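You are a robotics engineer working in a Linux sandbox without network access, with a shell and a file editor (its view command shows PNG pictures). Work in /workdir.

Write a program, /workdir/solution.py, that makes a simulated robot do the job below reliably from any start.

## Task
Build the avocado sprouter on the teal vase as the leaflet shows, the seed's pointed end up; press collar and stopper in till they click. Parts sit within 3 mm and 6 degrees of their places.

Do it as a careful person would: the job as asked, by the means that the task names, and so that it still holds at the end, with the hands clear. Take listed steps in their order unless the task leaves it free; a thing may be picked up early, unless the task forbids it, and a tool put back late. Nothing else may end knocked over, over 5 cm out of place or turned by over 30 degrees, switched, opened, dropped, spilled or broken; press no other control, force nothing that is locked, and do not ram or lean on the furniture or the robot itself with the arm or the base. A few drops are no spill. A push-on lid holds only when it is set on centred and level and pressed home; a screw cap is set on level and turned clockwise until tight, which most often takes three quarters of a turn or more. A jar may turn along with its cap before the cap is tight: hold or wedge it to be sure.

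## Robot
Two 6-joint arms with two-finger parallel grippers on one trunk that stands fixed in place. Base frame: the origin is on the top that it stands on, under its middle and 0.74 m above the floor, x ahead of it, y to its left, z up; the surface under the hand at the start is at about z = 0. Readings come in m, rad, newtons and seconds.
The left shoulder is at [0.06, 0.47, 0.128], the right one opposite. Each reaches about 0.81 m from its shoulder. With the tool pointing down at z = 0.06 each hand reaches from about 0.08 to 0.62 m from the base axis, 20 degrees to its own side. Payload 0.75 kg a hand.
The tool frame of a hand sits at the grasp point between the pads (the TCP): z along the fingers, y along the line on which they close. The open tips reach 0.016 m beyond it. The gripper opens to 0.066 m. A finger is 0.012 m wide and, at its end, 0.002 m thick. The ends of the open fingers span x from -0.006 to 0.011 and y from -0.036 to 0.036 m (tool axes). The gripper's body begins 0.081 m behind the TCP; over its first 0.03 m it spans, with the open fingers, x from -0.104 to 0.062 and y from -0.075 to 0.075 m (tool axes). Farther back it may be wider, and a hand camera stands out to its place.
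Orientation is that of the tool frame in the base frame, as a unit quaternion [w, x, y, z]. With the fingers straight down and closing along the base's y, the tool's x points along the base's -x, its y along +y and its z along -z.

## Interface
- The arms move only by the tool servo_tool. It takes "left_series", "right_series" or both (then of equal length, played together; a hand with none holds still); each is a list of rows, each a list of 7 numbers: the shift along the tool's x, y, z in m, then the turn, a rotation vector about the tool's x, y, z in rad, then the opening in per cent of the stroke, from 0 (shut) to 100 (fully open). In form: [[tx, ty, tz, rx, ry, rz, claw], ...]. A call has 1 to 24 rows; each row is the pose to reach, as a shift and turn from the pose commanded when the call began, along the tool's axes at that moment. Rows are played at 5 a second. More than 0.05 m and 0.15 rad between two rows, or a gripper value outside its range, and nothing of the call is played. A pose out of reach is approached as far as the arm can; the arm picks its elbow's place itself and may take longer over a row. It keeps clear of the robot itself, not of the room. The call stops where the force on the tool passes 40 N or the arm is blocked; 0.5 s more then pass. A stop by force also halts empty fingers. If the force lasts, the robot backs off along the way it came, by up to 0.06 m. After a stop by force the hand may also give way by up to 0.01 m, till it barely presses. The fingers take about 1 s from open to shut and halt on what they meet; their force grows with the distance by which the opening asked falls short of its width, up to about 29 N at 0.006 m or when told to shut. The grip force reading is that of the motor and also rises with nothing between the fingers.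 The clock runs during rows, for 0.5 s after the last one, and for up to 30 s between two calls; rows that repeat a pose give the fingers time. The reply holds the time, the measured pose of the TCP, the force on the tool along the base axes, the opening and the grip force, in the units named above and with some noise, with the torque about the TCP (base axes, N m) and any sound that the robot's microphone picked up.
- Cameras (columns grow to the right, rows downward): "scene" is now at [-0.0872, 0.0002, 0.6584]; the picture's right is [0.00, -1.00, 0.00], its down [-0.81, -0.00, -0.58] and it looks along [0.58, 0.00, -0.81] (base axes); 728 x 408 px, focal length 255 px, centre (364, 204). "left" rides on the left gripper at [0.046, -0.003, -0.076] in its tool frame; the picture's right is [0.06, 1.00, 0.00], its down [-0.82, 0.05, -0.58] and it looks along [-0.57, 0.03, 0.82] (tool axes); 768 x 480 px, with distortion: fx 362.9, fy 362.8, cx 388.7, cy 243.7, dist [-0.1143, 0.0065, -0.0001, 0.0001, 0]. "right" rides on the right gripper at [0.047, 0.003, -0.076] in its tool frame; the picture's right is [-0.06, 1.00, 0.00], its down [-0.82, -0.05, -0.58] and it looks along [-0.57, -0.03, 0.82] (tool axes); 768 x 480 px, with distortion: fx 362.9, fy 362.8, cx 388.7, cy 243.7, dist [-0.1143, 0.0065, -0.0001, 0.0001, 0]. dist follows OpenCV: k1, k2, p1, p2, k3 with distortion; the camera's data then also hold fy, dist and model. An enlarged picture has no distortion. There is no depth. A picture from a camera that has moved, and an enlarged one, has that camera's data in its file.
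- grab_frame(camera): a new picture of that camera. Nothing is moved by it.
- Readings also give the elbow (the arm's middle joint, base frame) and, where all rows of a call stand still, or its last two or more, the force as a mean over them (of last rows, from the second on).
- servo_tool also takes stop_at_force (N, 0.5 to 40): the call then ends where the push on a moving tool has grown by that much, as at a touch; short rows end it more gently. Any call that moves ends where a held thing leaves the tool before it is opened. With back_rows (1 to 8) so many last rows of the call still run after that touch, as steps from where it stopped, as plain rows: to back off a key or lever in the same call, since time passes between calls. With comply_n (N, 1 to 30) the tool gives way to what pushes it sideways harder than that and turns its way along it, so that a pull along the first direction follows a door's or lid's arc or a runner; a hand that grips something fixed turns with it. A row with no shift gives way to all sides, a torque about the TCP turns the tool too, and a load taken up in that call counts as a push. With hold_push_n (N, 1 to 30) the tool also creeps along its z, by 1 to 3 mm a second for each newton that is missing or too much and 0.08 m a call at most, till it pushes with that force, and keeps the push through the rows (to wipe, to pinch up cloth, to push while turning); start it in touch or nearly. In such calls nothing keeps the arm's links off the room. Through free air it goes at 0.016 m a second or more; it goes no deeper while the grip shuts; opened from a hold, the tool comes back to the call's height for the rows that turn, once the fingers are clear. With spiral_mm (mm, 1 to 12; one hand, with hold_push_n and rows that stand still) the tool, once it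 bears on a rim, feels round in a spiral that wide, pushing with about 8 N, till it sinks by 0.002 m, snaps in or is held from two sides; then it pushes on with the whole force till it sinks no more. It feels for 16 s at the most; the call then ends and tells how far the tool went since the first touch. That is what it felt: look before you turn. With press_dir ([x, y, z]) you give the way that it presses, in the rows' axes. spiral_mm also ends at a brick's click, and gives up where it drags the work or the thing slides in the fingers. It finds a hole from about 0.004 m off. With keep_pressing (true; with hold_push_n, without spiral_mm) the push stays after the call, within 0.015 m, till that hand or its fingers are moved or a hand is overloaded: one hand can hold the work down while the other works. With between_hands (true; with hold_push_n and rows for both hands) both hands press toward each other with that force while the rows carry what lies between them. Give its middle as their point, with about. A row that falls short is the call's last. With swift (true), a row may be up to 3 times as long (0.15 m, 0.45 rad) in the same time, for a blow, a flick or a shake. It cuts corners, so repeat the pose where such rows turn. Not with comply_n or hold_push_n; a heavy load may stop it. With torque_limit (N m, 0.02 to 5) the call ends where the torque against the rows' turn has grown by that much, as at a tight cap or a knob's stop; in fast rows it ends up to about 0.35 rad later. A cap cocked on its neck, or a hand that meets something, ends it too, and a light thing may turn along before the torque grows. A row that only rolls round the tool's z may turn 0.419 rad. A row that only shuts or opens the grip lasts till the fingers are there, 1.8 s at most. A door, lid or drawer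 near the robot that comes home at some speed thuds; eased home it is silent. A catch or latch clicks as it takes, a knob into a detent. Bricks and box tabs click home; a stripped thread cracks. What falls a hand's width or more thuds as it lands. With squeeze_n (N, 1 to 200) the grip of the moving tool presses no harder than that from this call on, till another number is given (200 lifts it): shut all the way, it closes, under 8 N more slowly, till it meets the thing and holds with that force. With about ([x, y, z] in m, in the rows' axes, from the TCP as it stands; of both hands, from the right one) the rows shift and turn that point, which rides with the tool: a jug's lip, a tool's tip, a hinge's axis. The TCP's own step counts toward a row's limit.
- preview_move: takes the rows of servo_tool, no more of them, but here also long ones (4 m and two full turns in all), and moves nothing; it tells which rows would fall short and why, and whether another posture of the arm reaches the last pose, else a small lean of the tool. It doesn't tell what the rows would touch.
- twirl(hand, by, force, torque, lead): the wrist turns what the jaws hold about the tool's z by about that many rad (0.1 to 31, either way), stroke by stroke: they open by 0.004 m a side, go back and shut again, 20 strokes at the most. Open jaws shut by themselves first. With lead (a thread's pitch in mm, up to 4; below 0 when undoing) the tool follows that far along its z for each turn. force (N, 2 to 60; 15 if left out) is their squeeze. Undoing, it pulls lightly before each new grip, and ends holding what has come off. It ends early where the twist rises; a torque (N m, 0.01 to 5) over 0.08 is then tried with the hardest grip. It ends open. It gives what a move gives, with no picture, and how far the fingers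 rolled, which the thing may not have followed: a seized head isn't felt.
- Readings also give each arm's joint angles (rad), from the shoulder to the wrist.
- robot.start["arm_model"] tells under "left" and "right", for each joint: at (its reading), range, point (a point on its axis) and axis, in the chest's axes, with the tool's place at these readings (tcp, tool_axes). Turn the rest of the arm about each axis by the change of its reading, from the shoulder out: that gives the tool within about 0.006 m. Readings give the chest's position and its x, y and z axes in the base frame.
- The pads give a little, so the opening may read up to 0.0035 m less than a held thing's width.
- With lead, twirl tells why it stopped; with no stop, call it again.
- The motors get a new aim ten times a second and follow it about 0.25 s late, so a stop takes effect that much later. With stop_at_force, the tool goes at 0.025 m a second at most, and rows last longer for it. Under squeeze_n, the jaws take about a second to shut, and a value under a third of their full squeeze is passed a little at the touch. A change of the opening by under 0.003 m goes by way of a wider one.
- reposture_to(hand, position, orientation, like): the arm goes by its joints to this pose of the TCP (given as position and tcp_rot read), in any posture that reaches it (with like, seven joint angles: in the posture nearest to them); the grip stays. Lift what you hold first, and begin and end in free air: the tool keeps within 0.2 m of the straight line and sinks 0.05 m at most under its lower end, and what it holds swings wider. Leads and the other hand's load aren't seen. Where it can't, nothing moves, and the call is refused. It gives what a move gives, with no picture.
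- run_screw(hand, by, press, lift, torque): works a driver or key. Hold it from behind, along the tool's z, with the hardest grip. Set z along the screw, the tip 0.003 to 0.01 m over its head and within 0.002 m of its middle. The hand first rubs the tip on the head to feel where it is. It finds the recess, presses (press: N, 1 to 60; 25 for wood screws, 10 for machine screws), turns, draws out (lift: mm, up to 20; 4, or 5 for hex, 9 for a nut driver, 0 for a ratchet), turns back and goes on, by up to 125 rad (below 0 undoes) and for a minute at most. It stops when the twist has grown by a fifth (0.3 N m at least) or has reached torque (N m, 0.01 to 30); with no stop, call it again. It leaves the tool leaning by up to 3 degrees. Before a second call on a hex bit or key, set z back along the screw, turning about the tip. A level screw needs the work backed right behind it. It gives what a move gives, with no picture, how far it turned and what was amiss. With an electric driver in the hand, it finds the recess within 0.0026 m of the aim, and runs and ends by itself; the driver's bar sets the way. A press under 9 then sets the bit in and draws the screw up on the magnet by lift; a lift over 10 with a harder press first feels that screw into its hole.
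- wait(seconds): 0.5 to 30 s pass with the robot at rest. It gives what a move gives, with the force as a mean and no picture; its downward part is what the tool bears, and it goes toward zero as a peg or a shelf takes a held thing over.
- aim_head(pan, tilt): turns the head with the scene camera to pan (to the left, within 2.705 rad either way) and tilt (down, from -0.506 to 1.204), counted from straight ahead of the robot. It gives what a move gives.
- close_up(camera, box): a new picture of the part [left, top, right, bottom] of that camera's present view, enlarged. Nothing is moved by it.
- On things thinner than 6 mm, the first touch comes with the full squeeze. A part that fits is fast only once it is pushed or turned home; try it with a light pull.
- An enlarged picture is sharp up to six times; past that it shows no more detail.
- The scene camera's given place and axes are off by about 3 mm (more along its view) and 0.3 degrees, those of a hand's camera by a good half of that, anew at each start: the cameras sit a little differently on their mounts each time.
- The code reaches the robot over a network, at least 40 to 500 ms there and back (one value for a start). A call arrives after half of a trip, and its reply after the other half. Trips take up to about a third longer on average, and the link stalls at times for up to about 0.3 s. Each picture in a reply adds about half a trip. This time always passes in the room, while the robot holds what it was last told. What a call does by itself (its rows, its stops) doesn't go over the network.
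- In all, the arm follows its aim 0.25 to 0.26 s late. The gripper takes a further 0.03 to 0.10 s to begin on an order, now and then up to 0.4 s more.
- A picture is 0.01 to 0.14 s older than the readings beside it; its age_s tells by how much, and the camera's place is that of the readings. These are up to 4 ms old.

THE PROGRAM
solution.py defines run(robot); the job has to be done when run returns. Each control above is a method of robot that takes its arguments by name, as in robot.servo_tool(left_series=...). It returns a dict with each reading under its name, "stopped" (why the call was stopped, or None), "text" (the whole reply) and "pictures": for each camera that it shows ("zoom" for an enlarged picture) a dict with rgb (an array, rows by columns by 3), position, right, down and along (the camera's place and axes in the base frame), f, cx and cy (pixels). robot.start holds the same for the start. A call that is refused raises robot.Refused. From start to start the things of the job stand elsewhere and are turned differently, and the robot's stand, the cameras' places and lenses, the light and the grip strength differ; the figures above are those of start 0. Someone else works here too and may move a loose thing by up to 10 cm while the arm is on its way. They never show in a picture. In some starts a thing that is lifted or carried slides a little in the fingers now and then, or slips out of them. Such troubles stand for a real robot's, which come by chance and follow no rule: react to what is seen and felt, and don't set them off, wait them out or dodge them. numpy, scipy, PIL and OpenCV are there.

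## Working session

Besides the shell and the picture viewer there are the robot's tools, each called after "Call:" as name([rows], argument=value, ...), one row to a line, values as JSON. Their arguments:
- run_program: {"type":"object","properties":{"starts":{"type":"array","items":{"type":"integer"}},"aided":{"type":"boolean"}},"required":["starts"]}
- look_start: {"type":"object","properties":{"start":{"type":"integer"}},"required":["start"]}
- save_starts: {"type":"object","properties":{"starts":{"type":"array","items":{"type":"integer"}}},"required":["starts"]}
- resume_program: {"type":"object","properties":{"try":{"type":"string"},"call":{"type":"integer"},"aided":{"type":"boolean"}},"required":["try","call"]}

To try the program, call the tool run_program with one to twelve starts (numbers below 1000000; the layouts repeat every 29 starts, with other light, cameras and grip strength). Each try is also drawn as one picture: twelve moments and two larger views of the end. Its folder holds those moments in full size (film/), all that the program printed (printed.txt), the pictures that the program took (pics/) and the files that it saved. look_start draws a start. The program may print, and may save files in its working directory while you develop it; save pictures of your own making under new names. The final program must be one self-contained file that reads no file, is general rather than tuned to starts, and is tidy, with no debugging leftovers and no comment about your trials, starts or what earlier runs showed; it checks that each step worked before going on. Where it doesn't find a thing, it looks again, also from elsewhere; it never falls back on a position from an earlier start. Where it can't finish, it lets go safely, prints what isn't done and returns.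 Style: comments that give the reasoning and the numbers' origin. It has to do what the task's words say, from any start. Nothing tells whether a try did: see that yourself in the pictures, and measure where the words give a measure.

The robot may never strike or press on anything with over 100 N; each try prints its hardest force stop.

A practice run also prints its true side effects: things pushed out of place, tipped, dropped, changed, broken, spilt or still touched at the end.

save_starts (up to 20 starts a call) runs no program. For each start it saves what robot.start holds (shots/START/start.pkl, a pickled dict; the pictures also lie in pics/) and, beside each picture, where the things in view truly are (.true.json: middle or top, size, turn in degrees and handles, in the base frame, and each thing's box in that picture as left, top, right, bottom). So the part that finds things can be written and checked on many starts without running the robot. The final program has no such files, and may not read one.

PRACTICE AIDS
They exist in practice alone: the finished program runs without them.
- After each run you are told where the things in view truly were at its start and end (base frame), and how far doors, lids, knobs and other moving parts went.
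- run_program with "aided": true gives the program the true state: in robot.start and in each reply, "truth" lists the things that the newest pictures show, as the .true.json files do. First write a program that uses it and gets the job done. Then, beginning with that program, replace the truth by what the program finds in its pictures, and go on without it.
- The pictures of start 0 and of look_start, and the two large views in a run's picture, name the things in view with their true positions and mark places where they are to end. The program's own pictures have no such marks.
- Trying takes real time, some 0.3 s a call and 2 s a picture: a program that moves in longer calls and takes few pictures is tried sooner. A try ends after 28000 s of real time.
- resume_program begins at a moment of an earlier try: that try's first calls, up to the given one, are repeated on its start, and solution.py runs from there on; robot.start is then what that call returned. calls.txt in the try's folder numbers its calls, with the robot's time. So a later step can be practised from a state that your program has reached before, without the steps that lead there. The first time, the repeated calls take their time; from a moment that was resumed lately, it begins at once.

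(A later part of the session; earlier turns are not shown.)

```bash
cd /workdir; cat src/80_scout.py src/85_plan.py
```

```text
# ------------------------------------------------------------------ looking round

# Reach, height, yaw off the arm's line and pitch for calibration, and the least turn of the
# waist outwards. They set each joint well apart and keep the camera steeply over the grain.
CALIBRATION_POSES = ((0.30, 0.16, 0, -25, -15), (0.26, 0.14, 20, -25, -85),
                     (0.34, 0.19, -60, -20, -85), (0.44, 0.12, 55, -10, -85),
                     (0.52, 0.10, 0, 12, -85))
# Reach and turn of the waist from which a hand sees what the head cannot.
LOOKOUTS = ((0.30, -80), (0.44, -60), (0.44, -35), (0.34, -5))
# The ways in which a part that has not gone into its seat may lean.
LEANINGS = np.concatenate([heading(np.arange(ways) * 2 * np.pi / ways) * angle * DEG for angle, ways
                           in ((0, 1), (11, 6), (24, 8), (42, 10), (64, 12), (88, 12))])


class Scout:
    """Keeps the room's picture of the table up to date."""

    def __init__(self, link):
        self.link = link
        self.arms = [Arm(link, "left"), Arm(link, "right")]
        self.room = Room(self.arms)
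        self.calibration = self.overview = None

    def go(self, arm, goal, wary=False):
        """Move to the true joints goal; a wary arm looks again before it comes down."""
        arm.bend(JOINT_LOW[2] - 0.15)  # only a stop leaves an arm that far out of its range
        across, down, speed = self.room.route(arm, goal)
        if wary:
            arm.follow(across, speed)
            self.confirm(arm)
            arm.follow(down, speed / 2)
        else:
            arm.follow(np.r_[across, down], speed)

    def park(self, arm):
        if np.abs(arm.joints - PARKED).max() > 0.15:
            self.go(arm, PARKED)

    def zoom(self, points):
        """The head's enlarged picture of these points."""
        pixels = self.overview.project(np.array(points))
        low = np.clip(pixels.min(0), 0, self.overview.size - 20)
        high = np.clip(pixels.max(0), low + 20, self.overview.size)
        return self.calibration.correct(self.link.picture("scene", [*low, *high]))

    def zoom_on(self, *bodies):
        points = np.concatenate([body.surface() for body in bodies])
        margin = self.overview.R @ [0.045, 0.045, 0]
        return self.zoom(np.r_[points - margin, points + margin])

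    def confirm(self, arm=None):
        """Make sure that all that the head or this hand can see is still where it was."""
        room = self.room
        things = [room.pile(), *room.loose()]
        view = self.zoom_on(*things)
        cameras = [(view, self.zoom_on)]
        if arm is not None:
            points, radii = room.balls(arm, arm.joints, arm.width, arm.load)
            for point, pixel, radius in zip(points, view.project(points), radii + 15 * MM):
                cv2.circle(view.open, np.int32(np.clip(pixel, -9999, 9999)),
                           int(radius * view.scale(point)), 0, -1)
            cameras.append((arm.look(), arm.look_at))
        for thing in things:
            others, scores = [other for other in things + room.loads() if other is not thing], []
            for view, enlarge in cameras:
                if max(scores, default=0) < FOUND and thing.share_seen(view, others) > 0.8:
                    scores.append(fit(thing, [view], 2 * MM, DEG, others=others).score)
                    log("  confirm", thing.shape.name, enlarge.__name__, round(scores[-1], 2))  # DEBUG
                    if scores[-1] < FOUND:
                        closer = enlarge(thing)
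                        scores.append(refit(thing, [closer], MM, DEG, [0 * UP], others).score)
            if max(scores, default=1) < FOUND:
                for view, enlarge in cameras:  # DEBUG
                    show(view, things, "gone_" + enlarge.__name__)  # DEBUG
                raise Setback(f"the {thing.shape.name} is no longer where it was")

    def recognise(self, guess, view, reach):
        """How a loose part lies near the guess: the way of resting that fits the view best."""
        shape = guess.shape
        others, pixel = self.room.near(shape, guess.middle), view.project(guess.middle)
        # The seed cannot stand on its point.
        ends = [UP, -UP] if shape in PARTS and shape is not SEED else [UP]
        sides = heading(np.arange(36) * 10 * DEG) if shape in PARTS else []
        if shape is STOPPER:  # it can also rest aslant, on the edges of its plug and its cap
            sides = np.r_[sides, unit(sides + np.tan(38 * DEG) * UP)]
        guesses = slide([resting(shape, view, pixel, self.room, axis) for axis in (*ends, *sides)],
                        view, reach, others)
        guesses[len(ends):] = sorted(guesses[len(ends):], key=score_of)[-4:]
        found = []
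        for body in guesses + ([guess] if guess.score else []):
            # A part may stand a few degrees aslant, with its rim on the tray's.
            lean = np.array([3, 3, 0] if abs(body.axis[2]) > 0.7 else [4, 4, 10]) * DEG
            body = fit(body, [view], np.array([2, 2, 0.7]) * MM, lean, others=others)
            found.append(vouched(body, view, others))
        log("   ", shape.name, [round(b.score, 2) for b in found])  # DEBUG
        return max(found, key=lambda body: body.score + 0.05 * (body.axis[2] > 0.5))

    def on_pile(self, shape, view):
        """How the part sits at its seat, going by this view."""
        seat = self.room.seat(shape)
        others = self.room.near(shape, seat.p)
        return vouched(refit(seat, [view], 1.5 * MM, 2 * DEG, LEANINGS, others), view, others)

    def take_stock(self, view):
        """Note which parts are on the vase still, and whether the next one is perched there."""
        room = self.room
        while room.built and self.on_pile(room.built[-1], view).score < 0.7 * FOUND:
            del room.bodies[room.built.pop()]
        for shape in filter(room.lacks, PARTS[len(room.built):][:1]):
            body = self.on_pile(shape, view)
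            log("  perched?", shape.name, round(body.score, 2))  # DEBUG
            if body.score > 1.4 * FOUND:  # the pile's own edges flatter the score
                room.enter(body)

    def search(self, plan, enlarge):
        """Look in a plan for all that is not found yet; enlarge gives a closer picture."""
        room = self.room
        # Each thing that is found is left out of the search for the fainter ones after it.
        for shape in filter(room.lacks, (VASE, CRADLE, STOPPER, SEED, DOME, COLLAR)):
            for pixel in spots(plan, shape, room):
                forms = [Pile(room.built), VASE] if shape is VASE and room.built else [shape]
                guess = resting(forms[0], plan, pixel, room)
                view = enlarge(guess)
                body = max((self.recognise(Body(form, guess.p), view, 25 * MM) for form in forms),
                           key=score_of)
                show(view, [body], "find")  # DEBUG
                if body.score > FOUND:
                    log("  found", shape.name, np.round(body.axis, 2), truth(body))  # DEBUG
                    room.enter(body)
                    if shape is VASE:
                        room.enter(room.pile())
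                        self.take_stock(view)
                    break

    def survey(self):
        """Find the leaflet, the tray, the vase and the loose parts with the head."""
        room = self.room
        plan = stitch([self.zoom([[x, y, 0] for x in xs for y in ys])
                       for xs in ((-0.09, 0.22), (0.2, 0.7))
                       for ys in ((-0.64, -0.28), (-0.3, 0.12), (0.1, 0.54))])
        # Between the two arms' feet most of what the head sees is table.
        middle = level_grid([0.05, -0.3], (30, 65), 10 * MM).reshape(-1, 3)
        plan.wood = self.calibration.wood["scene"] = wood_tint(plan, middle)
        room.bodies = {}
        room.leaflet = find_leaflet(plan, off_robot(plan, self.arms))
        room.tray = find_tray(plan, open_table(plan, room))
        self.search(plan, self.zoom_on)
        return plan

    def look_round(self):
        """Let the hands look from other sides for whatever the head has not found."""
        room = self.room
        for arm in self.arms[::-1]:
            for reach, waist in LOOKOUTS:
                yaw = np.sign(arm.shoulder[1]) * waist * DEG
                q = arm.inverse(arm.shoulder * [1, 1, 0] + heading(yaw) * reach + 0.2 * UP,
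                                hand_axes(yaw, -12 * DEG))
                able = arm.calibrated and not arm.load and room.admits(arm, q, 0.03)
                if able and any(map(room.lacks, (VASE, *PARTS))):
                    arm.opening = STROKE
                    self.go(arm, q)
                    plan = stitch([arm.look()])
                    plan.wood = self.calibration.wood[arm.side]
                    self.search(plan, arm.look_at)
            self.park(arm)

    def over_grain(self, arm, reach, height, yaw, pitch, waist):
        """The joints for a calibration pose, with the waist turned to where it sees bare wood."""
        bearings = np.sign(arm.shoulder[1]) * np.arange(waist, 11, 5) * DEG
        postures = arm.inverse(arm.shoulder * [1, 1, 0] + heading(bearings) * reach + height * UP,
                               hand_axes(bearings + yaw * DEG, pitch * DEG))
        postures = postures[self.room.admits(arm, postures, 0.04)]
        view, bare, wood = arm.mask_fingers(arm.lens), self.calibration.bare, []
        for view.p, view.R in zip(*arm.camera(arm.read_joints(postures))):
            wood.append(np.sum(view.shows(bare) & (length(bare - view.p) < 1.4 * view.p[2])))
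        # The first bearings lead over the middle of the table, where the work is.
        return postures[np.argmax(np.array(wood) >= 0.7 * max(wood))] if wood else None

    def calibrate(self, arm):
        """Show the hand's camera the grain from several postures, if need be again from higher."""
        sighted = arm.sight_fingers()
        for rise, enough in ((0.0, 5), (0.06, 4)):
            for reach, height, *angles in CALIBRATION_POSES:
                q = self.over_grain(arm, reach, height + rise, *angles)
                if q is not None and self.calibration.learnt(arm) < enough:
                    with suppress(Setback):  # the other postures will do
                        self.go(arm, q)
                        sighted = sighted or arm.sight_fingers()
                        self.calibration.learn(arm, arm.look())
        self.park(arm)

    def begin(self):
        """Raise the arms, find everything and calibrate the hands."""
        self.calibration = Calibration(self.arms)
        for arm in self.arms:
            arm.adopt(0 * ARM_DOUBT)
            arm.bend(JOINT_LOW[2] + 0.3)
            # The hand rises before it swings aside, but the upper arm leans no farther back
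            # than upright for that, or its elbow would meet the wall.
            lift = np.clip(arm.joints[1], 0, 0.3)
            arm.follow([arm.joints - [0, lift, 0, 0, 0, 0], PARKED])
        self.link.call("aim_head", pan=0.0, tilt=1.1)
        self.overview = self.link.picture("scene")
        room, plan = self.room, self.survey()
        # The table top ends in the shade, a little short of the right wall.
        table = open_table(plan, room) & (plan.cells[..., 1] > WALL_RIGHT + 0.04)
        self.calibration.chart(plan, table & (room.beyond_tray(plan.cells) > 15 * MM))
        for arm in self.arms:
            self.calibrate(arm)
        for place in [body.p for body in room.bodies.values()] + \
                [thing[0] for thing in (room.tray, room.leaflet) if thing]:
            place += self.calibration.drift(place)
        for arm in self.arms:
            arm.calibrated = self.calibration.learnt(arm) >= 3
        self.look_round()


# ------------------------------------------------------------------ choosing grips

YAWS = np.arange(24) * np.pi / 12
PITCHES = np.arange(-50, 56, 7.5) * DEG
ROLLS = np.arange(-45, 46, 15) * DEG
BEST_PITCH = 10 * DEG  # the camera sees down on the work, and a little under the held part
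PITCH_SCOPE = 19 * DEG  # farther from that, the seat's rim leaves the picture

Move = namedtuple("Move", "cost arm R load target")


def jaws_for(shape):
    return min(STROKE, 2 * shape.radius + 16 * MM)


def held(shape, axis):
    """The part between the pads, with this axis in the tool frame."""
    height = TIP_HEIGHTS[shape] + ((PAD - FINGER[:2]) @ axis).max()
    return Body(shape, PAD - axis * height, axis)


def grip_place(body, R):
    """Where the TCP goes to take the body with the tool's axes R."""
    return body.p - R @ held(body.shape, R.T @ body.axis).p


def standoff(shape):
    """How far back along the fingers the hand is clear of a part."""
    return max(35 * MM, shape.height - TIP_HEIGHTS[shape] + 12 * MM)


def lift_over(room, target):
    """How high over its target a part's foot is clear of all that it goes into or over."""
    tops = [body.at(body.shape.height)[2] for body in room.bodies.values()
            if body.shape is not target.shape and length((body.p - target.p)[:2]) < 15 * MM]
    return max(tops, default=target.p[2]) - target.p[2]


def strain(room, arm, p, R, shape, away):
    """What each hand pose costs, together with the pose that lies away from it."""
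    cost = 0
    for place in (p, p + away):
        q = arm.inverse(place, R)
        # The fingers have to be clear both open and shut, or they might pinch the tray's rim too.
        gaps = np.min([room.ball_gaps(arm, q, opening, skip=[shape])
                       for opening in (jaws_for(shape), 2 * shape.radius)], 0)
        leeway = arm.leeway(q)
        crowding = (np.maximum(1 - gaps / (15 * MM), 0) ** 2).sum(-1) \
            + 30 * np.maximum(1 - room.guard_gap(arm, q) / (20 * MM), 0) ** 2
        cost = cost + np.where((gaps.min(-1) > 0.4 * MM) & (leeway > 0.05),
                               0.1 * crowding + 0.05 / np.maximum(leeway, 0.05)
                               + 0.2 * q[..., 3] ** 2 + 0.04 * q[..., 5] ** 2, np.inf)
    for place, axes in room.shunned:
        # The trace of the turn between two sets of axes is over 2.8 within 25 degrees.
        cost = cost + 0.7 * (length(p - place) < 15 * MM) * ((R * axes).sum((-1, -2)) > 2.8)
    return cost


def best_setting(room, arm, load, target):
    """Cost and tool axes of the best way to set a held part at the target."""
    R = hand_axes(0.0, 0.0)
    if target.axis[2] > 0.5:
        R, spins = swing(R @ load.axis, target.axis) @ R, about_z(YAWS)
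    else:
        level = unit(R @ load.axis * [1, 1, 0])
        R, spins = swing(R @ load.axis, level) @ R, about_z([bearing(target.axis) - bearing(level)])
    lean = abs(np.arctan2(R[0, 2], -R[2, 2]) - BEST_PITCH)
    blind = max(lean - PITCH_SCOPE, 0) * (target.p[2] > VASE.height / 2)
    R = spins @ R
    # A part that sits too deep in the fingers may sink its last 2.5 mm by itself.
    costs = strain(room, arm, target.middle - R @ load.middle + 2.5 * MM * UP, R, load.shape,
                   UP * (lift_over(room, target) + 20 * MM + slippage(load.shape)))
    return costs.min() + 2 * lean ** 2 + 50 * blind, R[np.argmin(costs)]


def grips(room, arm, body):
    """Cost and tool axes of the best grip for each way that the part can sit in the hand."""
    # The fingers close across the part's axis, and the hand may stand anywhere round that.
    if abs(body.axis[2]) > 0.7:
        yaws, spins = [0.0], swing(np.sign(body.axis[2]) * UP, body.axis) @ about_z(YAWS)
    else:
        yaws, spins = [bearing(body.axis), bearing(-body.axis)], turn(np.outer(ROLLS, body.axis))
    for yaw in yaws:
        for pitch in PITCHES:
            R = spins @ hand_axes(yaw, pitch)
            places = np.array([grip_place(body, axes) for axes in R])
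            costs = strain(room, arm, places, R, body.shape, -R[..., 2] * standoff(body.shape))
            if np.isfinite(costs.min()):
                yield costs.min(), R[np.argmin(costs)]


def free_spots(room, shape):
    """A few clear places on the table that both hands reach, the roomiest first."""
    spots = level_grid([0.1, -0.2], (16, 18), 0.02).reshape(-1, 3)
    spots = spots[room.beyond_tray(spots) > shape.radius + 15 * MM]
    # The gripper is some 4 cm wider at the height of the vase than a part is at its foot.
    space = np.minimum(room.gaps(spots + 0.02 * UP, [shape]),
                       room.gaps(spots + 0.1 * UP, [shape]) - 0.04)
    reach = np.max([length((spots - arm.shoulder)[:, :2]) for arm in room.arms], 0)
    worth = np.where(space > shape.radius + 8 * MM, np.minimum(space, 0.08) - 0.5 * reach, -9)
    for _ in range(4):
        if worth.max() > -9:
            spot = spots[np.argmax(worth)]
            worth[length(spots - spot) < 0.07] = -9
            yield spot


def holds_on(room, body):
    """The ways to take a loose part, as moves that have no target yet."""
    return [Move(cost, arm, R, held(body.shape, R.T @ body.axis), None)
            for arm in room.arms if arm.calibrated for cost, R in grips(room, arm, body)]


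def plan_move(room, holds, seat):
    """The best move of a part with one of these holds: to its seat or, where none serves for
    that, to a spot on the table from which one does, righting the part on the way."""

    def best(moves):
        return min(moves, key=lambda move: move.cost, default=Move(np.inf, *[None] * 4))

    def towards(target, choices):
        return best(hold._replace(target=target, cost=hold.cost
                                  + best_setting(room, hold.arm, hold.load, target)[0])
                    for hold in choices)

    def by_way_of(stop, target, extra):
        move = towards(stop, holds)
        if target and np.isfinite(move.cost):
            extra += towards(target, holds_on(room, stop)).cost
        return move._replace(cost=move.cost + extra)

    moves = [towards(seat, holds)] if seat else []
    log("  direct", round(best(moves).cost, 2))  # DEBUG
    if holds and best(moves).cost > 2.5:  # two easy moves cost about that much together
        shape = holds[0].load.shape
        stands = [Body(shape, spot) for spot in free_spots(room, shape)]
        moves += [by_way_of(stand, seat, 1) for stand in stands]
        # No grip gives half a turn, and few give a quarter. So a part on its head, or one
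        # that lies badly, is first laid down such that the next move can stand it up.
        for stand, axis in product(stands, heading(np.arange(6) * np.pi / 3)):
            if best(moves).cost > 12:
                side = Body(shape, stand.at(shape.radius) - axis * shape.height / 2, axis)
                moves.append(by_way_of(side, stand, 5))
    if not np.isfinite(best(moves).cost):
        raise Setback("no hold serves for the next part where it is")
    return best(moves)
```

```bash
cd /workdir; cat src/90_job.py
```

```text
# ------------------------------------------------------------------ the job

# Newtons beyond the arm's friction: a touch, and a press that is twice what a catch needs.
TOUCH, PRESS = 4, 16
# The fits have 0.6 to 0.8 mm of play, which the arm hits only by luck, so a part is stirred
# as it meets the rim. For each peck: how far it is aimed towards the shoulder, since the arm
# yields outwards as it pushes down, and the radius of the stir.
PECKS = np.array([(0.6, 1.1), (1.2, 1.5), (0.2, 1.9)]) * MM
CENTRED = np.array([0.6, 0.6, 1.2]) * MM
# The openings that put both fingertips on a part's top; on the collar they clear the cradle.
SPANS = {COLLAR: 50.5 * MM, DOME: 17.5 * MM, STOPPER: 0.0}
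ATTEMPTS = 12  # moves for any one part; righting and handing it over can take four


def seated(body, seat, share=0.76):
    """Whether a part is within this share of the task's 3 mm and 6 degrees; the rest is room
    for the error of measuring."""
    shift, lean = length(body.middle - seat.middle), angle_between(body.axis, UP)
    return shift < share * 3 * MM and lean < share * 6 * DEG


class Job:
    def __init__(self, robot):
        self.link = Link(robot)
        self.scout = Scout(self.link)
        self.room, self.arms = self.scout.room, self.scout.arms
        self.poise = None  # the arm that has last worked on the vase, and its tool's axes
        self.trying = None  # the hand pose of the step under way

    def carrier(self):
        return next((arm for arm in self.arms if arm.load), None)

    def clicks_due(self):
        return sum(shape in CLICKING for shape in self.room.built)

    def unlatched(self):
        """Whether a part that is in its seat still has to click."""
        return self.link.clicks < self.clicks_due()

    def clicked(self):
        """Whether the catch of the part that is being mounted has already taken."""
        return self.link.clicks > self.clicks_due()

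    # ---- measuring with the hand's camera

    def sight_load(self, arm, view):
        """Measure how the held part now sits in the fingers."""
        p, R = arm.pose
        if arm.load.shape is SEED:
            # The pads, left and right in the picture, flatten its 34 mm by 1.4 mm.
            view = view.narrowed(p + R @ PAD, 0.958)
        # It can slide along the pads and swing about the line between them.
        guess = arm.load.carried(p, R)
        slack = R * [MM, 0.5 * MM, 0.7 * MM], R * [DEG, 1.5 * DEG, DEG]
        swings = np.outer(np.arange(-30, 31, 10) * DEG, R[:, 1])
        body = refit(guess, [view], *slack, swings, plane=R.T[::2])
        # A busy background can mislead that search, so slides straight down are tried singly.
        for drop in np.arange(3 * MM, max(16 * MM, slippage(guess.shape)), 2 * MM):
            if body.score < guess.score - 0.1:
                sunk = Body(guess.shape, guess.p - drop * UP, guess.axis)
                body = max(body, fit(sunk, [view], *slack), key=score_of)
        show(view, [body], "load")  # DEBUG
        log("  load", np.round((body.within(p, R).middle - arm.load.middle) / MM, 1), np.round(np.cross(arm.load.axis, body.within(p, R).axis) / DEG, 1), round(body.score, 2), arm.width, truth(body))  # DEBUG
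        if not arm.holding:
            raise Setback(f"the {body.shape.name} slipped out of the fingers")
        if body.score > 0.7 * FOUND:
            arm.load = body.within(p, R)

    def look_past_load(self, arm, target):
        """A picture of the held part and of where it goes, with the part measured and masked."""
        view = arm.look_at(arm.load.carried(*arm.pose), Body(COLLAR, target.p))
        self.sight_load(arm, view)
        if not target.shape.glass:
            view.open[grown(view.covered(arm.load.carried(*arm.pose).surface()), 2)] = 0
        return view

    def sight_pile(self, member, views):
        """Find the pile, and then within its play this member of it."""
        room = self.room
        pile = refit(room.pile(), views, np.array([2, 2, 1]) * MM, 0.15 * DEG, [0 * UP],
                     room.perched())
        show(views[-1], [pile], "seat")  # DEBUG
        if pile.score < FOUND:
            raise Setback("the vase is no longer where it was")
        room.enter(pile)
        found = fit(room.bodies[member], views, np.array([0.6, 0.6, 0.2]) * MM, 0.15 * DEG, MM,
                    room.near(member, pile.p))
        log("  seat", member.name, np.round(pile.p / MM, 1), round(pile.score, 2), np.round((found.p - room.bodies[member].p) / MM, 1), round(found.score, 2), truth(found))  # DEBUG
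        room.enter(found)

    def sight_seat(self, shape, views):
        self.sight_pile(SEATS[shape][0], views)
        return self.room.seat(shape)

    def seed_fallen(self, view):
        """Nothing holds the seed, so it is checked through the glass as the dome goes on."""
        seed = self.scout.on_pile(SEED, view)
        log("  seed check", np.round((seed.middle - self.room.seat(SEED).middle) / MM, 1), np.round(seed.axis[:2] / DEG, 1), round(seed.score, 2))  # DEBUG
        return seed.score < 0.7 * FOUND or not seated(seed, self.room.seat(SEED), 1.0)

    def inspect(self, arm, R):
        """Look at the next part on the vase, and count it as built if it is in its seat.
        A dome over a fallen seed is lifted off again."""
        room, self.poise = self.room, (arm, R)
        shape = PARTS[len(room.built)]
        view = arm.look_at(room.seat(shape), Body(COLLAR, room.seat(shape).at(-0.01)))
        seat, body = self.sight_seat(shape, [view]), self.scout.on_pile(shape, view)
        show(view, [body], "set")  # DEBUG
        log("  set", np.round((body.middle - seat.middle) / MM, 1), np.round(body.axis[:2] / DEG, 1), round(body.score, 2), truth(body))  # DEBUG
        if body.score < FOUND:
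            raise Setback(f"the {shape.name} is not on the vase")
        room.enter(body)
        if shape is DOME and self.seed_fallen(view):
            self.seize(arm, body, R)
            return False
        if shape in CLICKING:
            # Until it is pressed, a part rests on its catch, 1.2 mm high.
            home = self.clicked() or seated(body, Body(shape, seat.at(1.2 * MM)))
        else:
            home = seated(body, seat)
        if home:
            room.enter(Body(shape, np.r_[body.middle[:2], seat.p[2]]))
            room.built.append(shape)
        else:  # DEBUG
            note("  NOT SEATED", shape.name)  # DEBUG
        return home

    # ---- taking and setting parts

    def pick(self, arm, body, R, wary):
        """Take a loose part, unless a close look shows that it needs another grip or none."""
        shape, scout, room = body.shape, self.scout, self.room
        arm.opening, self.trying = STROKE, (grip_place(body, R), R)
        scout.go(arm, arm.inverse(grip_place(body, R) - R[:, 2] * standoff(shape), R), wary)
        scout.calibration.learn(arm, arm.look())
        perched = body in room.perched()
        if not perched:
            view = arm.look_at(body)
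            room.enter(scout.recognise(body, view, 12 * MM))
            show(view, [room.bodies[shape]], "standoff")  # DEBUG
        elif self.inspect(arm, R) or arm.load:
            return
        found = room.bodies[shape]
        log("  standoff", np.round((found.middle - body.middle) / MM, 1), np.round(found.axis, 2), round(found.score, 2), truth(found))  # DEBUG
        if found.score < FOUND:
            raise Setback(f"the {shape.name} is no longer where it was")
        if angle_between(found.axis, body.axis) > 25 * DEG:
            return
        self.seize(arm, found, R)
        # A part that has slid for most of the lift is too near to falling; it is taken afresh.
        if not perched and length(arm.load.p - held(shape, arm.load.axis).p) > 12 * MM:
            note("  regrip")  # DEBUG
            self.lower(arm, found.p, arm.pose[1])
            self.let_go(arm, arm.pose[1])

    def seize(self, arm, body, R):
        """Grip the part below the hand, with the tool's axes near R, and lift it clear."""
        shape, room = body.shape, self.room
        # The pads close square to the part's axis, however it leans or lies.
        R = swing(R[:, 1], unit(R[:, 1] - body.axis * (body.axis @ R[:, 1]))) @ R
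        p = grip_place(body, R)
        near = p - 0.6 * R[:, 2] * standoff(shape)
        arm.opening = jaws_for(shape)
        arm.glide(near, R)
        arm.settle(arm.tip((near, R)), R, 2 * MM)
        arm.glide(p + 1.5 * MM * UP, R, 0.025)
        log("  arrive", np.round((arm.pose[0] - p) / MM, 1))  # DEBUG
        arm.settle(arm.tip((p, R)), R, 0.8 * MM)
        arm.grip(0.0)
        log("  width", arm.width)  # DEBUG
        if not -6 * MM < arm.width - 2 * shape.radius < 2 * MM:
            arm.grip(jaws_for(shape))
            raise Setback(f"the fingers did not close on the {shape.name}")
        arm.load = room.bodies.pop(shape).within(*arm.pose)
        arm.load.p[1] -= arm.load.middle[1]  # closing centres it
        arm.glide(arm.pose[0] + (lift_over(room, body) + 20 * MM) * UP, R)
        self.sight_load(arm, arm.look_at(arm.load.carried(*arm.pose)))

    @staticmethod
    def aim_for(arm, target, R):
        """The hand's pose, near the axes R, that brings the held part to the target."""
        if angle_between(R @ arm.load.axis, target.axis) > 10 * DEG:
            raise Slid(f"the {target.shape.name} has swung in the fingers")
        R = swing(R @ arm.load.axis, target.axis) @ R
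        return target.p - R @ arm.load.p, R

    def lower(self, arm, goal, R, stir=0.0, push=TOUCH, clicks=1):
        """Bring the tip down to goal in short steps that keep it centred, or until it meets
        that push or so many more catches click. Gives the height that is left."""
        clicks += self.link.clicks
        friction, lead, height = arm.force[2], arm.aim - arm.read, np.inf
        for _ in range(20):
            miss = goal - arm.tip()
            if height + miss[2] > MM:  # still sinking freely
                friction, lead = min(arm.force[2], friction + 2), arm.aim - arm.read
            height = -miss[2]
            log("   lower", np.round(-miss / MM, 1), "tilt", round(arm.tilt(arm.joints, R) / DEG, 1), "push", round(arm.force[2] - max(friction, 2), 1), self.link.clicks)  # DEBUG
            met = arm.force[2] > max(friction, 2) + push
            if height < 0.7 * MM or met or self.link.clicks >= clicks:
                break
            arm.nudge(np.r_[0.5 * miss[:2], -np.clip(height, 1.2 * MM, 3 * MM)], R, stir)
        # Left pressing, the hand would jump down as the fingers open.
        if arm.force[2] > friction + 1.5:
            arm.play([arm.read + lead] * 2)
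        return height

    def let_go(self, arm, R):
        shape = arm.load.shape
        self.room.enter(arm.load.carried(*arm.pose))
        arm.load = None
        arm.grip(jaws_for(shape))
        arm.glide(arm.pose[0] - R[:, 2] * standoff(shape), R, 0.03)

    def set_down(self, arm, target, wary):
        """Put the held part on the table."""
        R = best_setting(self.room, arm, arm.load, target)[1]
        p, R = self.trying = self.aim_for(arm, target, R)
        self.scout.go(arm, arm.inverse(p + UP * (20 * MM + slippage(target.shape)), R), wary)
        self.look_past_load(arm, target)
        p, R = self.aim_for(arm, target, R)
        arm.glide(p + 5 * MM * UP, R, 0.025)
        self.lower(arm, target.p, R)
        self.let_go(arm, R)

    def peck(self, arm, seat, R, inward, stir):
        """One try at bringing the held part into its seat. Tells whether it is in."""
        log("  peck", seat.shape.name, inward, stir)  # DEBUG
        bias = -inward * heading(arm.joints[0])
        if seat.shape is SEED:  # its bowl is wide and does not centre it
            self.lower(arm, seat.at(4 * MM), R)
            before = arm.tip() - seat.p  # DEBUG
            seat = self.sight_seat(SEED, [self.look_past_load(arm, seat)])
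            log("  resight", np.round(before / MM, 1), np.round((arm.tip() - seat.p) / MM, 1))  # DEBUG
            arm.settle(seat.at(2 * MM) + bias, R, CENTRED)
            left = self.lower(arm, seat.p, R)
            return left < 1.5 * MM and length((arm.tip() - seat.p)[:2]) < 1.2 * MM
        mouth = seat.at(plug_depth(seat.shape)) + bias
        arm.settle(mouth + 2 * MM * UP, R, CENTRED)
        # A part that has only met the chamfer stops within 2 mm of the rim.
        left = self.lower(arm, mouth - 4.2 * MM * UP, R, stir)
        if left > 1.2 * MM or self.clicked():
            return self.clicked()
        # Pressed through the grip, a catch is levered open again, so the part stops short of it.
        self.lower(arm, np.r_[arm.tip()[:2], seat.p[2] + 1.5 * MM * (seat.shape in CLICKING)], R)
        return self.clicked() or (arm.tip() - seat.p)[2] < 3.5 * MM

    def mount(self, arm, seat):
        """Put the held part in its seat, and see whether it has stayed there."""
        shape, room = seat.shape, self.room
        p, R = self.trying = self.aim_for(arm, seat, best_setting(room, arm, arm.load, seat)[1])
        rise, depth = lift_over(room, seat), plug_depth(shape)
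        # The hand first stands where the camera has the whole rim in view beside the part.
        hover = p + UP * (rise + 15 * MM + slippage(shape))
        aside = np.clip((seat.at(depth) - hover) @ R[:, 0] - 0.022, -0.035, 0.035)
        postures = arm.inverse(hover + np.outer([aside, aside / 2, 0], R[:, 0] * [1, 1, 0]), R)
        self.scout.go(arm, [*postures[room.admits(arm, postures, 8 * MM)], postures[-1]][0])
        overview = self.look_past_load(arm, seat)
        seat = self.sight_seat(shape, [overview])
        p, R = self.aim_for(arm, seat, R)
        arm.glide(p + UP * (rise + 10 * MM), R)
        arm.settle(seat.at(rise + 10 * MM), R, 2.5 * MM)
        # From this posture the elbow and wrist alone bring the part home, upright.
        entry = arm.flexed(arm.inverse(p, R), UP * (depth + 5 * MM))
        if arm.tilt(entry, R) > MOST_TILT:
            entry = arm.inverse(p + UP * (depth + 5 * MM), R)
        arm.glide(*arm.forward(entry), 0.025)
        for inward, stir in PECKS:
            arm.settle(seat.at(depth + 5 * MM), R, 3 * MM)
            view = self.look_past_load(arm, seat)
            seat = self.sight_seat(shape, [overview, view])
            if fallen := shape is DOME and self.seed_fallen(view):
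                break
            R = self.aim_for(arm, seat, R)[1]
            self.args = arm, seat, R, depth  # DEBUG
            snapshot(self)  # DEBUG
            if self.peck(arm, seat, R, inward, stir):
                self.let_go(arm, R)
                self.inspect(arm, R)
                return
            note("  peck failed", shape.name, np.round((arm.tip() - seat.p) / MM, 1))  # DEBUG
        arm.glide(arm.pose[0] + UP * (rise + 10 * MM), R, 0.025)
        if fallen:
            room.built.pop()
            raise Setback("the seed has fallen over")
        room.shunned.append(self.trying)

    def press(self):
        """Press on the pile with the fingertips until its catches have clicked."""
        room, (arm, R) = self.room, self.poise
        shape = [shape for shape in room.built if shape in SPANS][-1]
        tip = min(FINGER[:2] @ R.T, key=lambda corner: corner[2])
        summit = room.where(room.built[-1]).at(room.built[-1].height)
        self.scout.go(arm, arm.inverse(summit + 18 * MM * UP - tip, R))
        self.sight_pile(shape, [arm.look_at(room.bodies[shape], Body(COLLAR, summit - 0.03 * UP))])
        p = room.bodies[shape].at(shape.height) - tip
        arm.grip(SPANS[shape])
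        arm.glide(p + 8 * MM * UP, R, 0.025)
        top = arm.tip((p, R))
        arm.settle(top + 5 * MM * UP, R, 1.5 * CENTRED)
        self.lower(arm, top - 4 * MM * UP, R, 0.0, PRESS, self.clicks_due() - self.link.clicks)
        arm.glide(summit + 25 * MM * UP - tip, R, 0.025)

    # ---- the order of work

    def advance(self, wary):
        """One move of the next part towards its seat."""
        room, shape, arm = self.room, PARTS[len(self.room.built)], self.carrier()
        if arm is None:
            self.stand_clear()
            if wary:
                self.scout.confirm()
            body = room.where(shape)
            move = plan_move(room, holds_on(room, body), room.seat(shape))
            arm = move.arm
            note(shape.name, arm.side, round(move.cost, 2), "pitch", round(np.arcsin(move.R[2, 0]) / -DEG), np.round(move.target.p, 3))  # DEBUG
            self.pick(arm, body, move.R, wary)
        if arm.load:
            self.deliver(arm, room.seat(shape) if arm.load.shape is shape else None, wary)

    def deliver(self, arm, seat, wary):
        """Bring the held part to the seat, or to the table if there is none or the hold is bad."""
        target = plan_move(self.room, [Move(0, arm, None, arm.load, None)], seat).target
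        if target is seat:
            self.mount(arm, seat)
        else:
            self.set_down(arm, target, wary)

    def stand_clear(self):
        for arm in self.arms:
            self.scout.park(arm)

    def regroup(self):
        """After a setback: both arms out of the way, and a fresh look at everything."""
        if arm := self.carrier():
            arm.grip(0.0)
            if not arm.holding:
                arm.load = None
        self.stand_clear()
        self.scout.survey()
        self.scout.look_round()

    def complete(self):
        """The last look, with the hands clear."""
        self.stand_clear()
        view = self.scout.zoom_on(self.room.pile())
        self.sight_pile(VASE, [view])
        self.scout.take_stock(view)
        for shape in self.room.built:  # DEBUG
            body = self.scout.on_pile(shape, view)  # DEBUG
            log("final", shape.name, np.round((body.middle - self.room.seat(shape).middle) / MM, 1), np.round(body.axis[:2] / DEG, 1), round(body.score, 2), truth(body))  # DEBUG
        return len(self.room.built) == len(PARTS)

    def build(self):
        """Work until all is done or one step has failed too often; gives the last setback."""
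        room, attempts, upset, trouble = self.room, Counter(), False, None
        while max(attempts.values(), default=0) < ATTEMPTS:
            stage = len(room.built), self.unlatched()
            attempts[stage] += 1
            self.trying = None
            try:
                if not any(arm.calibrated for arm in self.arms):
                    self.scout.begin()
                elif upset:
                    self.regroup()
                upset = False
                snapshot(self)  # DEBUG
                if self.unlatched() and attempts[stage] <= 5 and not self.carrier():
                    note("press")  # DEBUG
                    self.press()
                elif len(room.built) < len(PARTS):
                    self.advance(wary=attempts[stage] < ATTEMPTS - 3)
                elif self.complete():
                    return None
            except Setback as setback:
                note("Setback:", setback)  # DEBUG
                upset, trouble = not isinstance(setback, Slid), setback
                if upset and self.trying:
                    room.shunned.append(self.trying)
        return trouble

    def wind_up(self, trouble):
        """Put down whatever is still held, clear the hands away and tell what is not done."""
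        for _ in range(3):
            with suppress(Setback):
                if (arm := self.carrier()) and arm.holding:
                    self.deliver(arm, None, False)
                self.stand_clear()
        undone = [f"the {shape.name} is not in its place" for shape in PARTS[len(self.room.built):]]
        if self.unlatched():
            undone.append("a catch has not clicked")
        if trouble:
            undone.append(f"last setback: {trouble}")
        print("Not done: " + "; ".join(undone) if undone else "The sprouter is built.")


def run(robot):
    robot = Spy(robot)  # DEBUG
    job = Job(robot)
    robot.job = job  # DEBUG
    job.wind_up(job.build())
```

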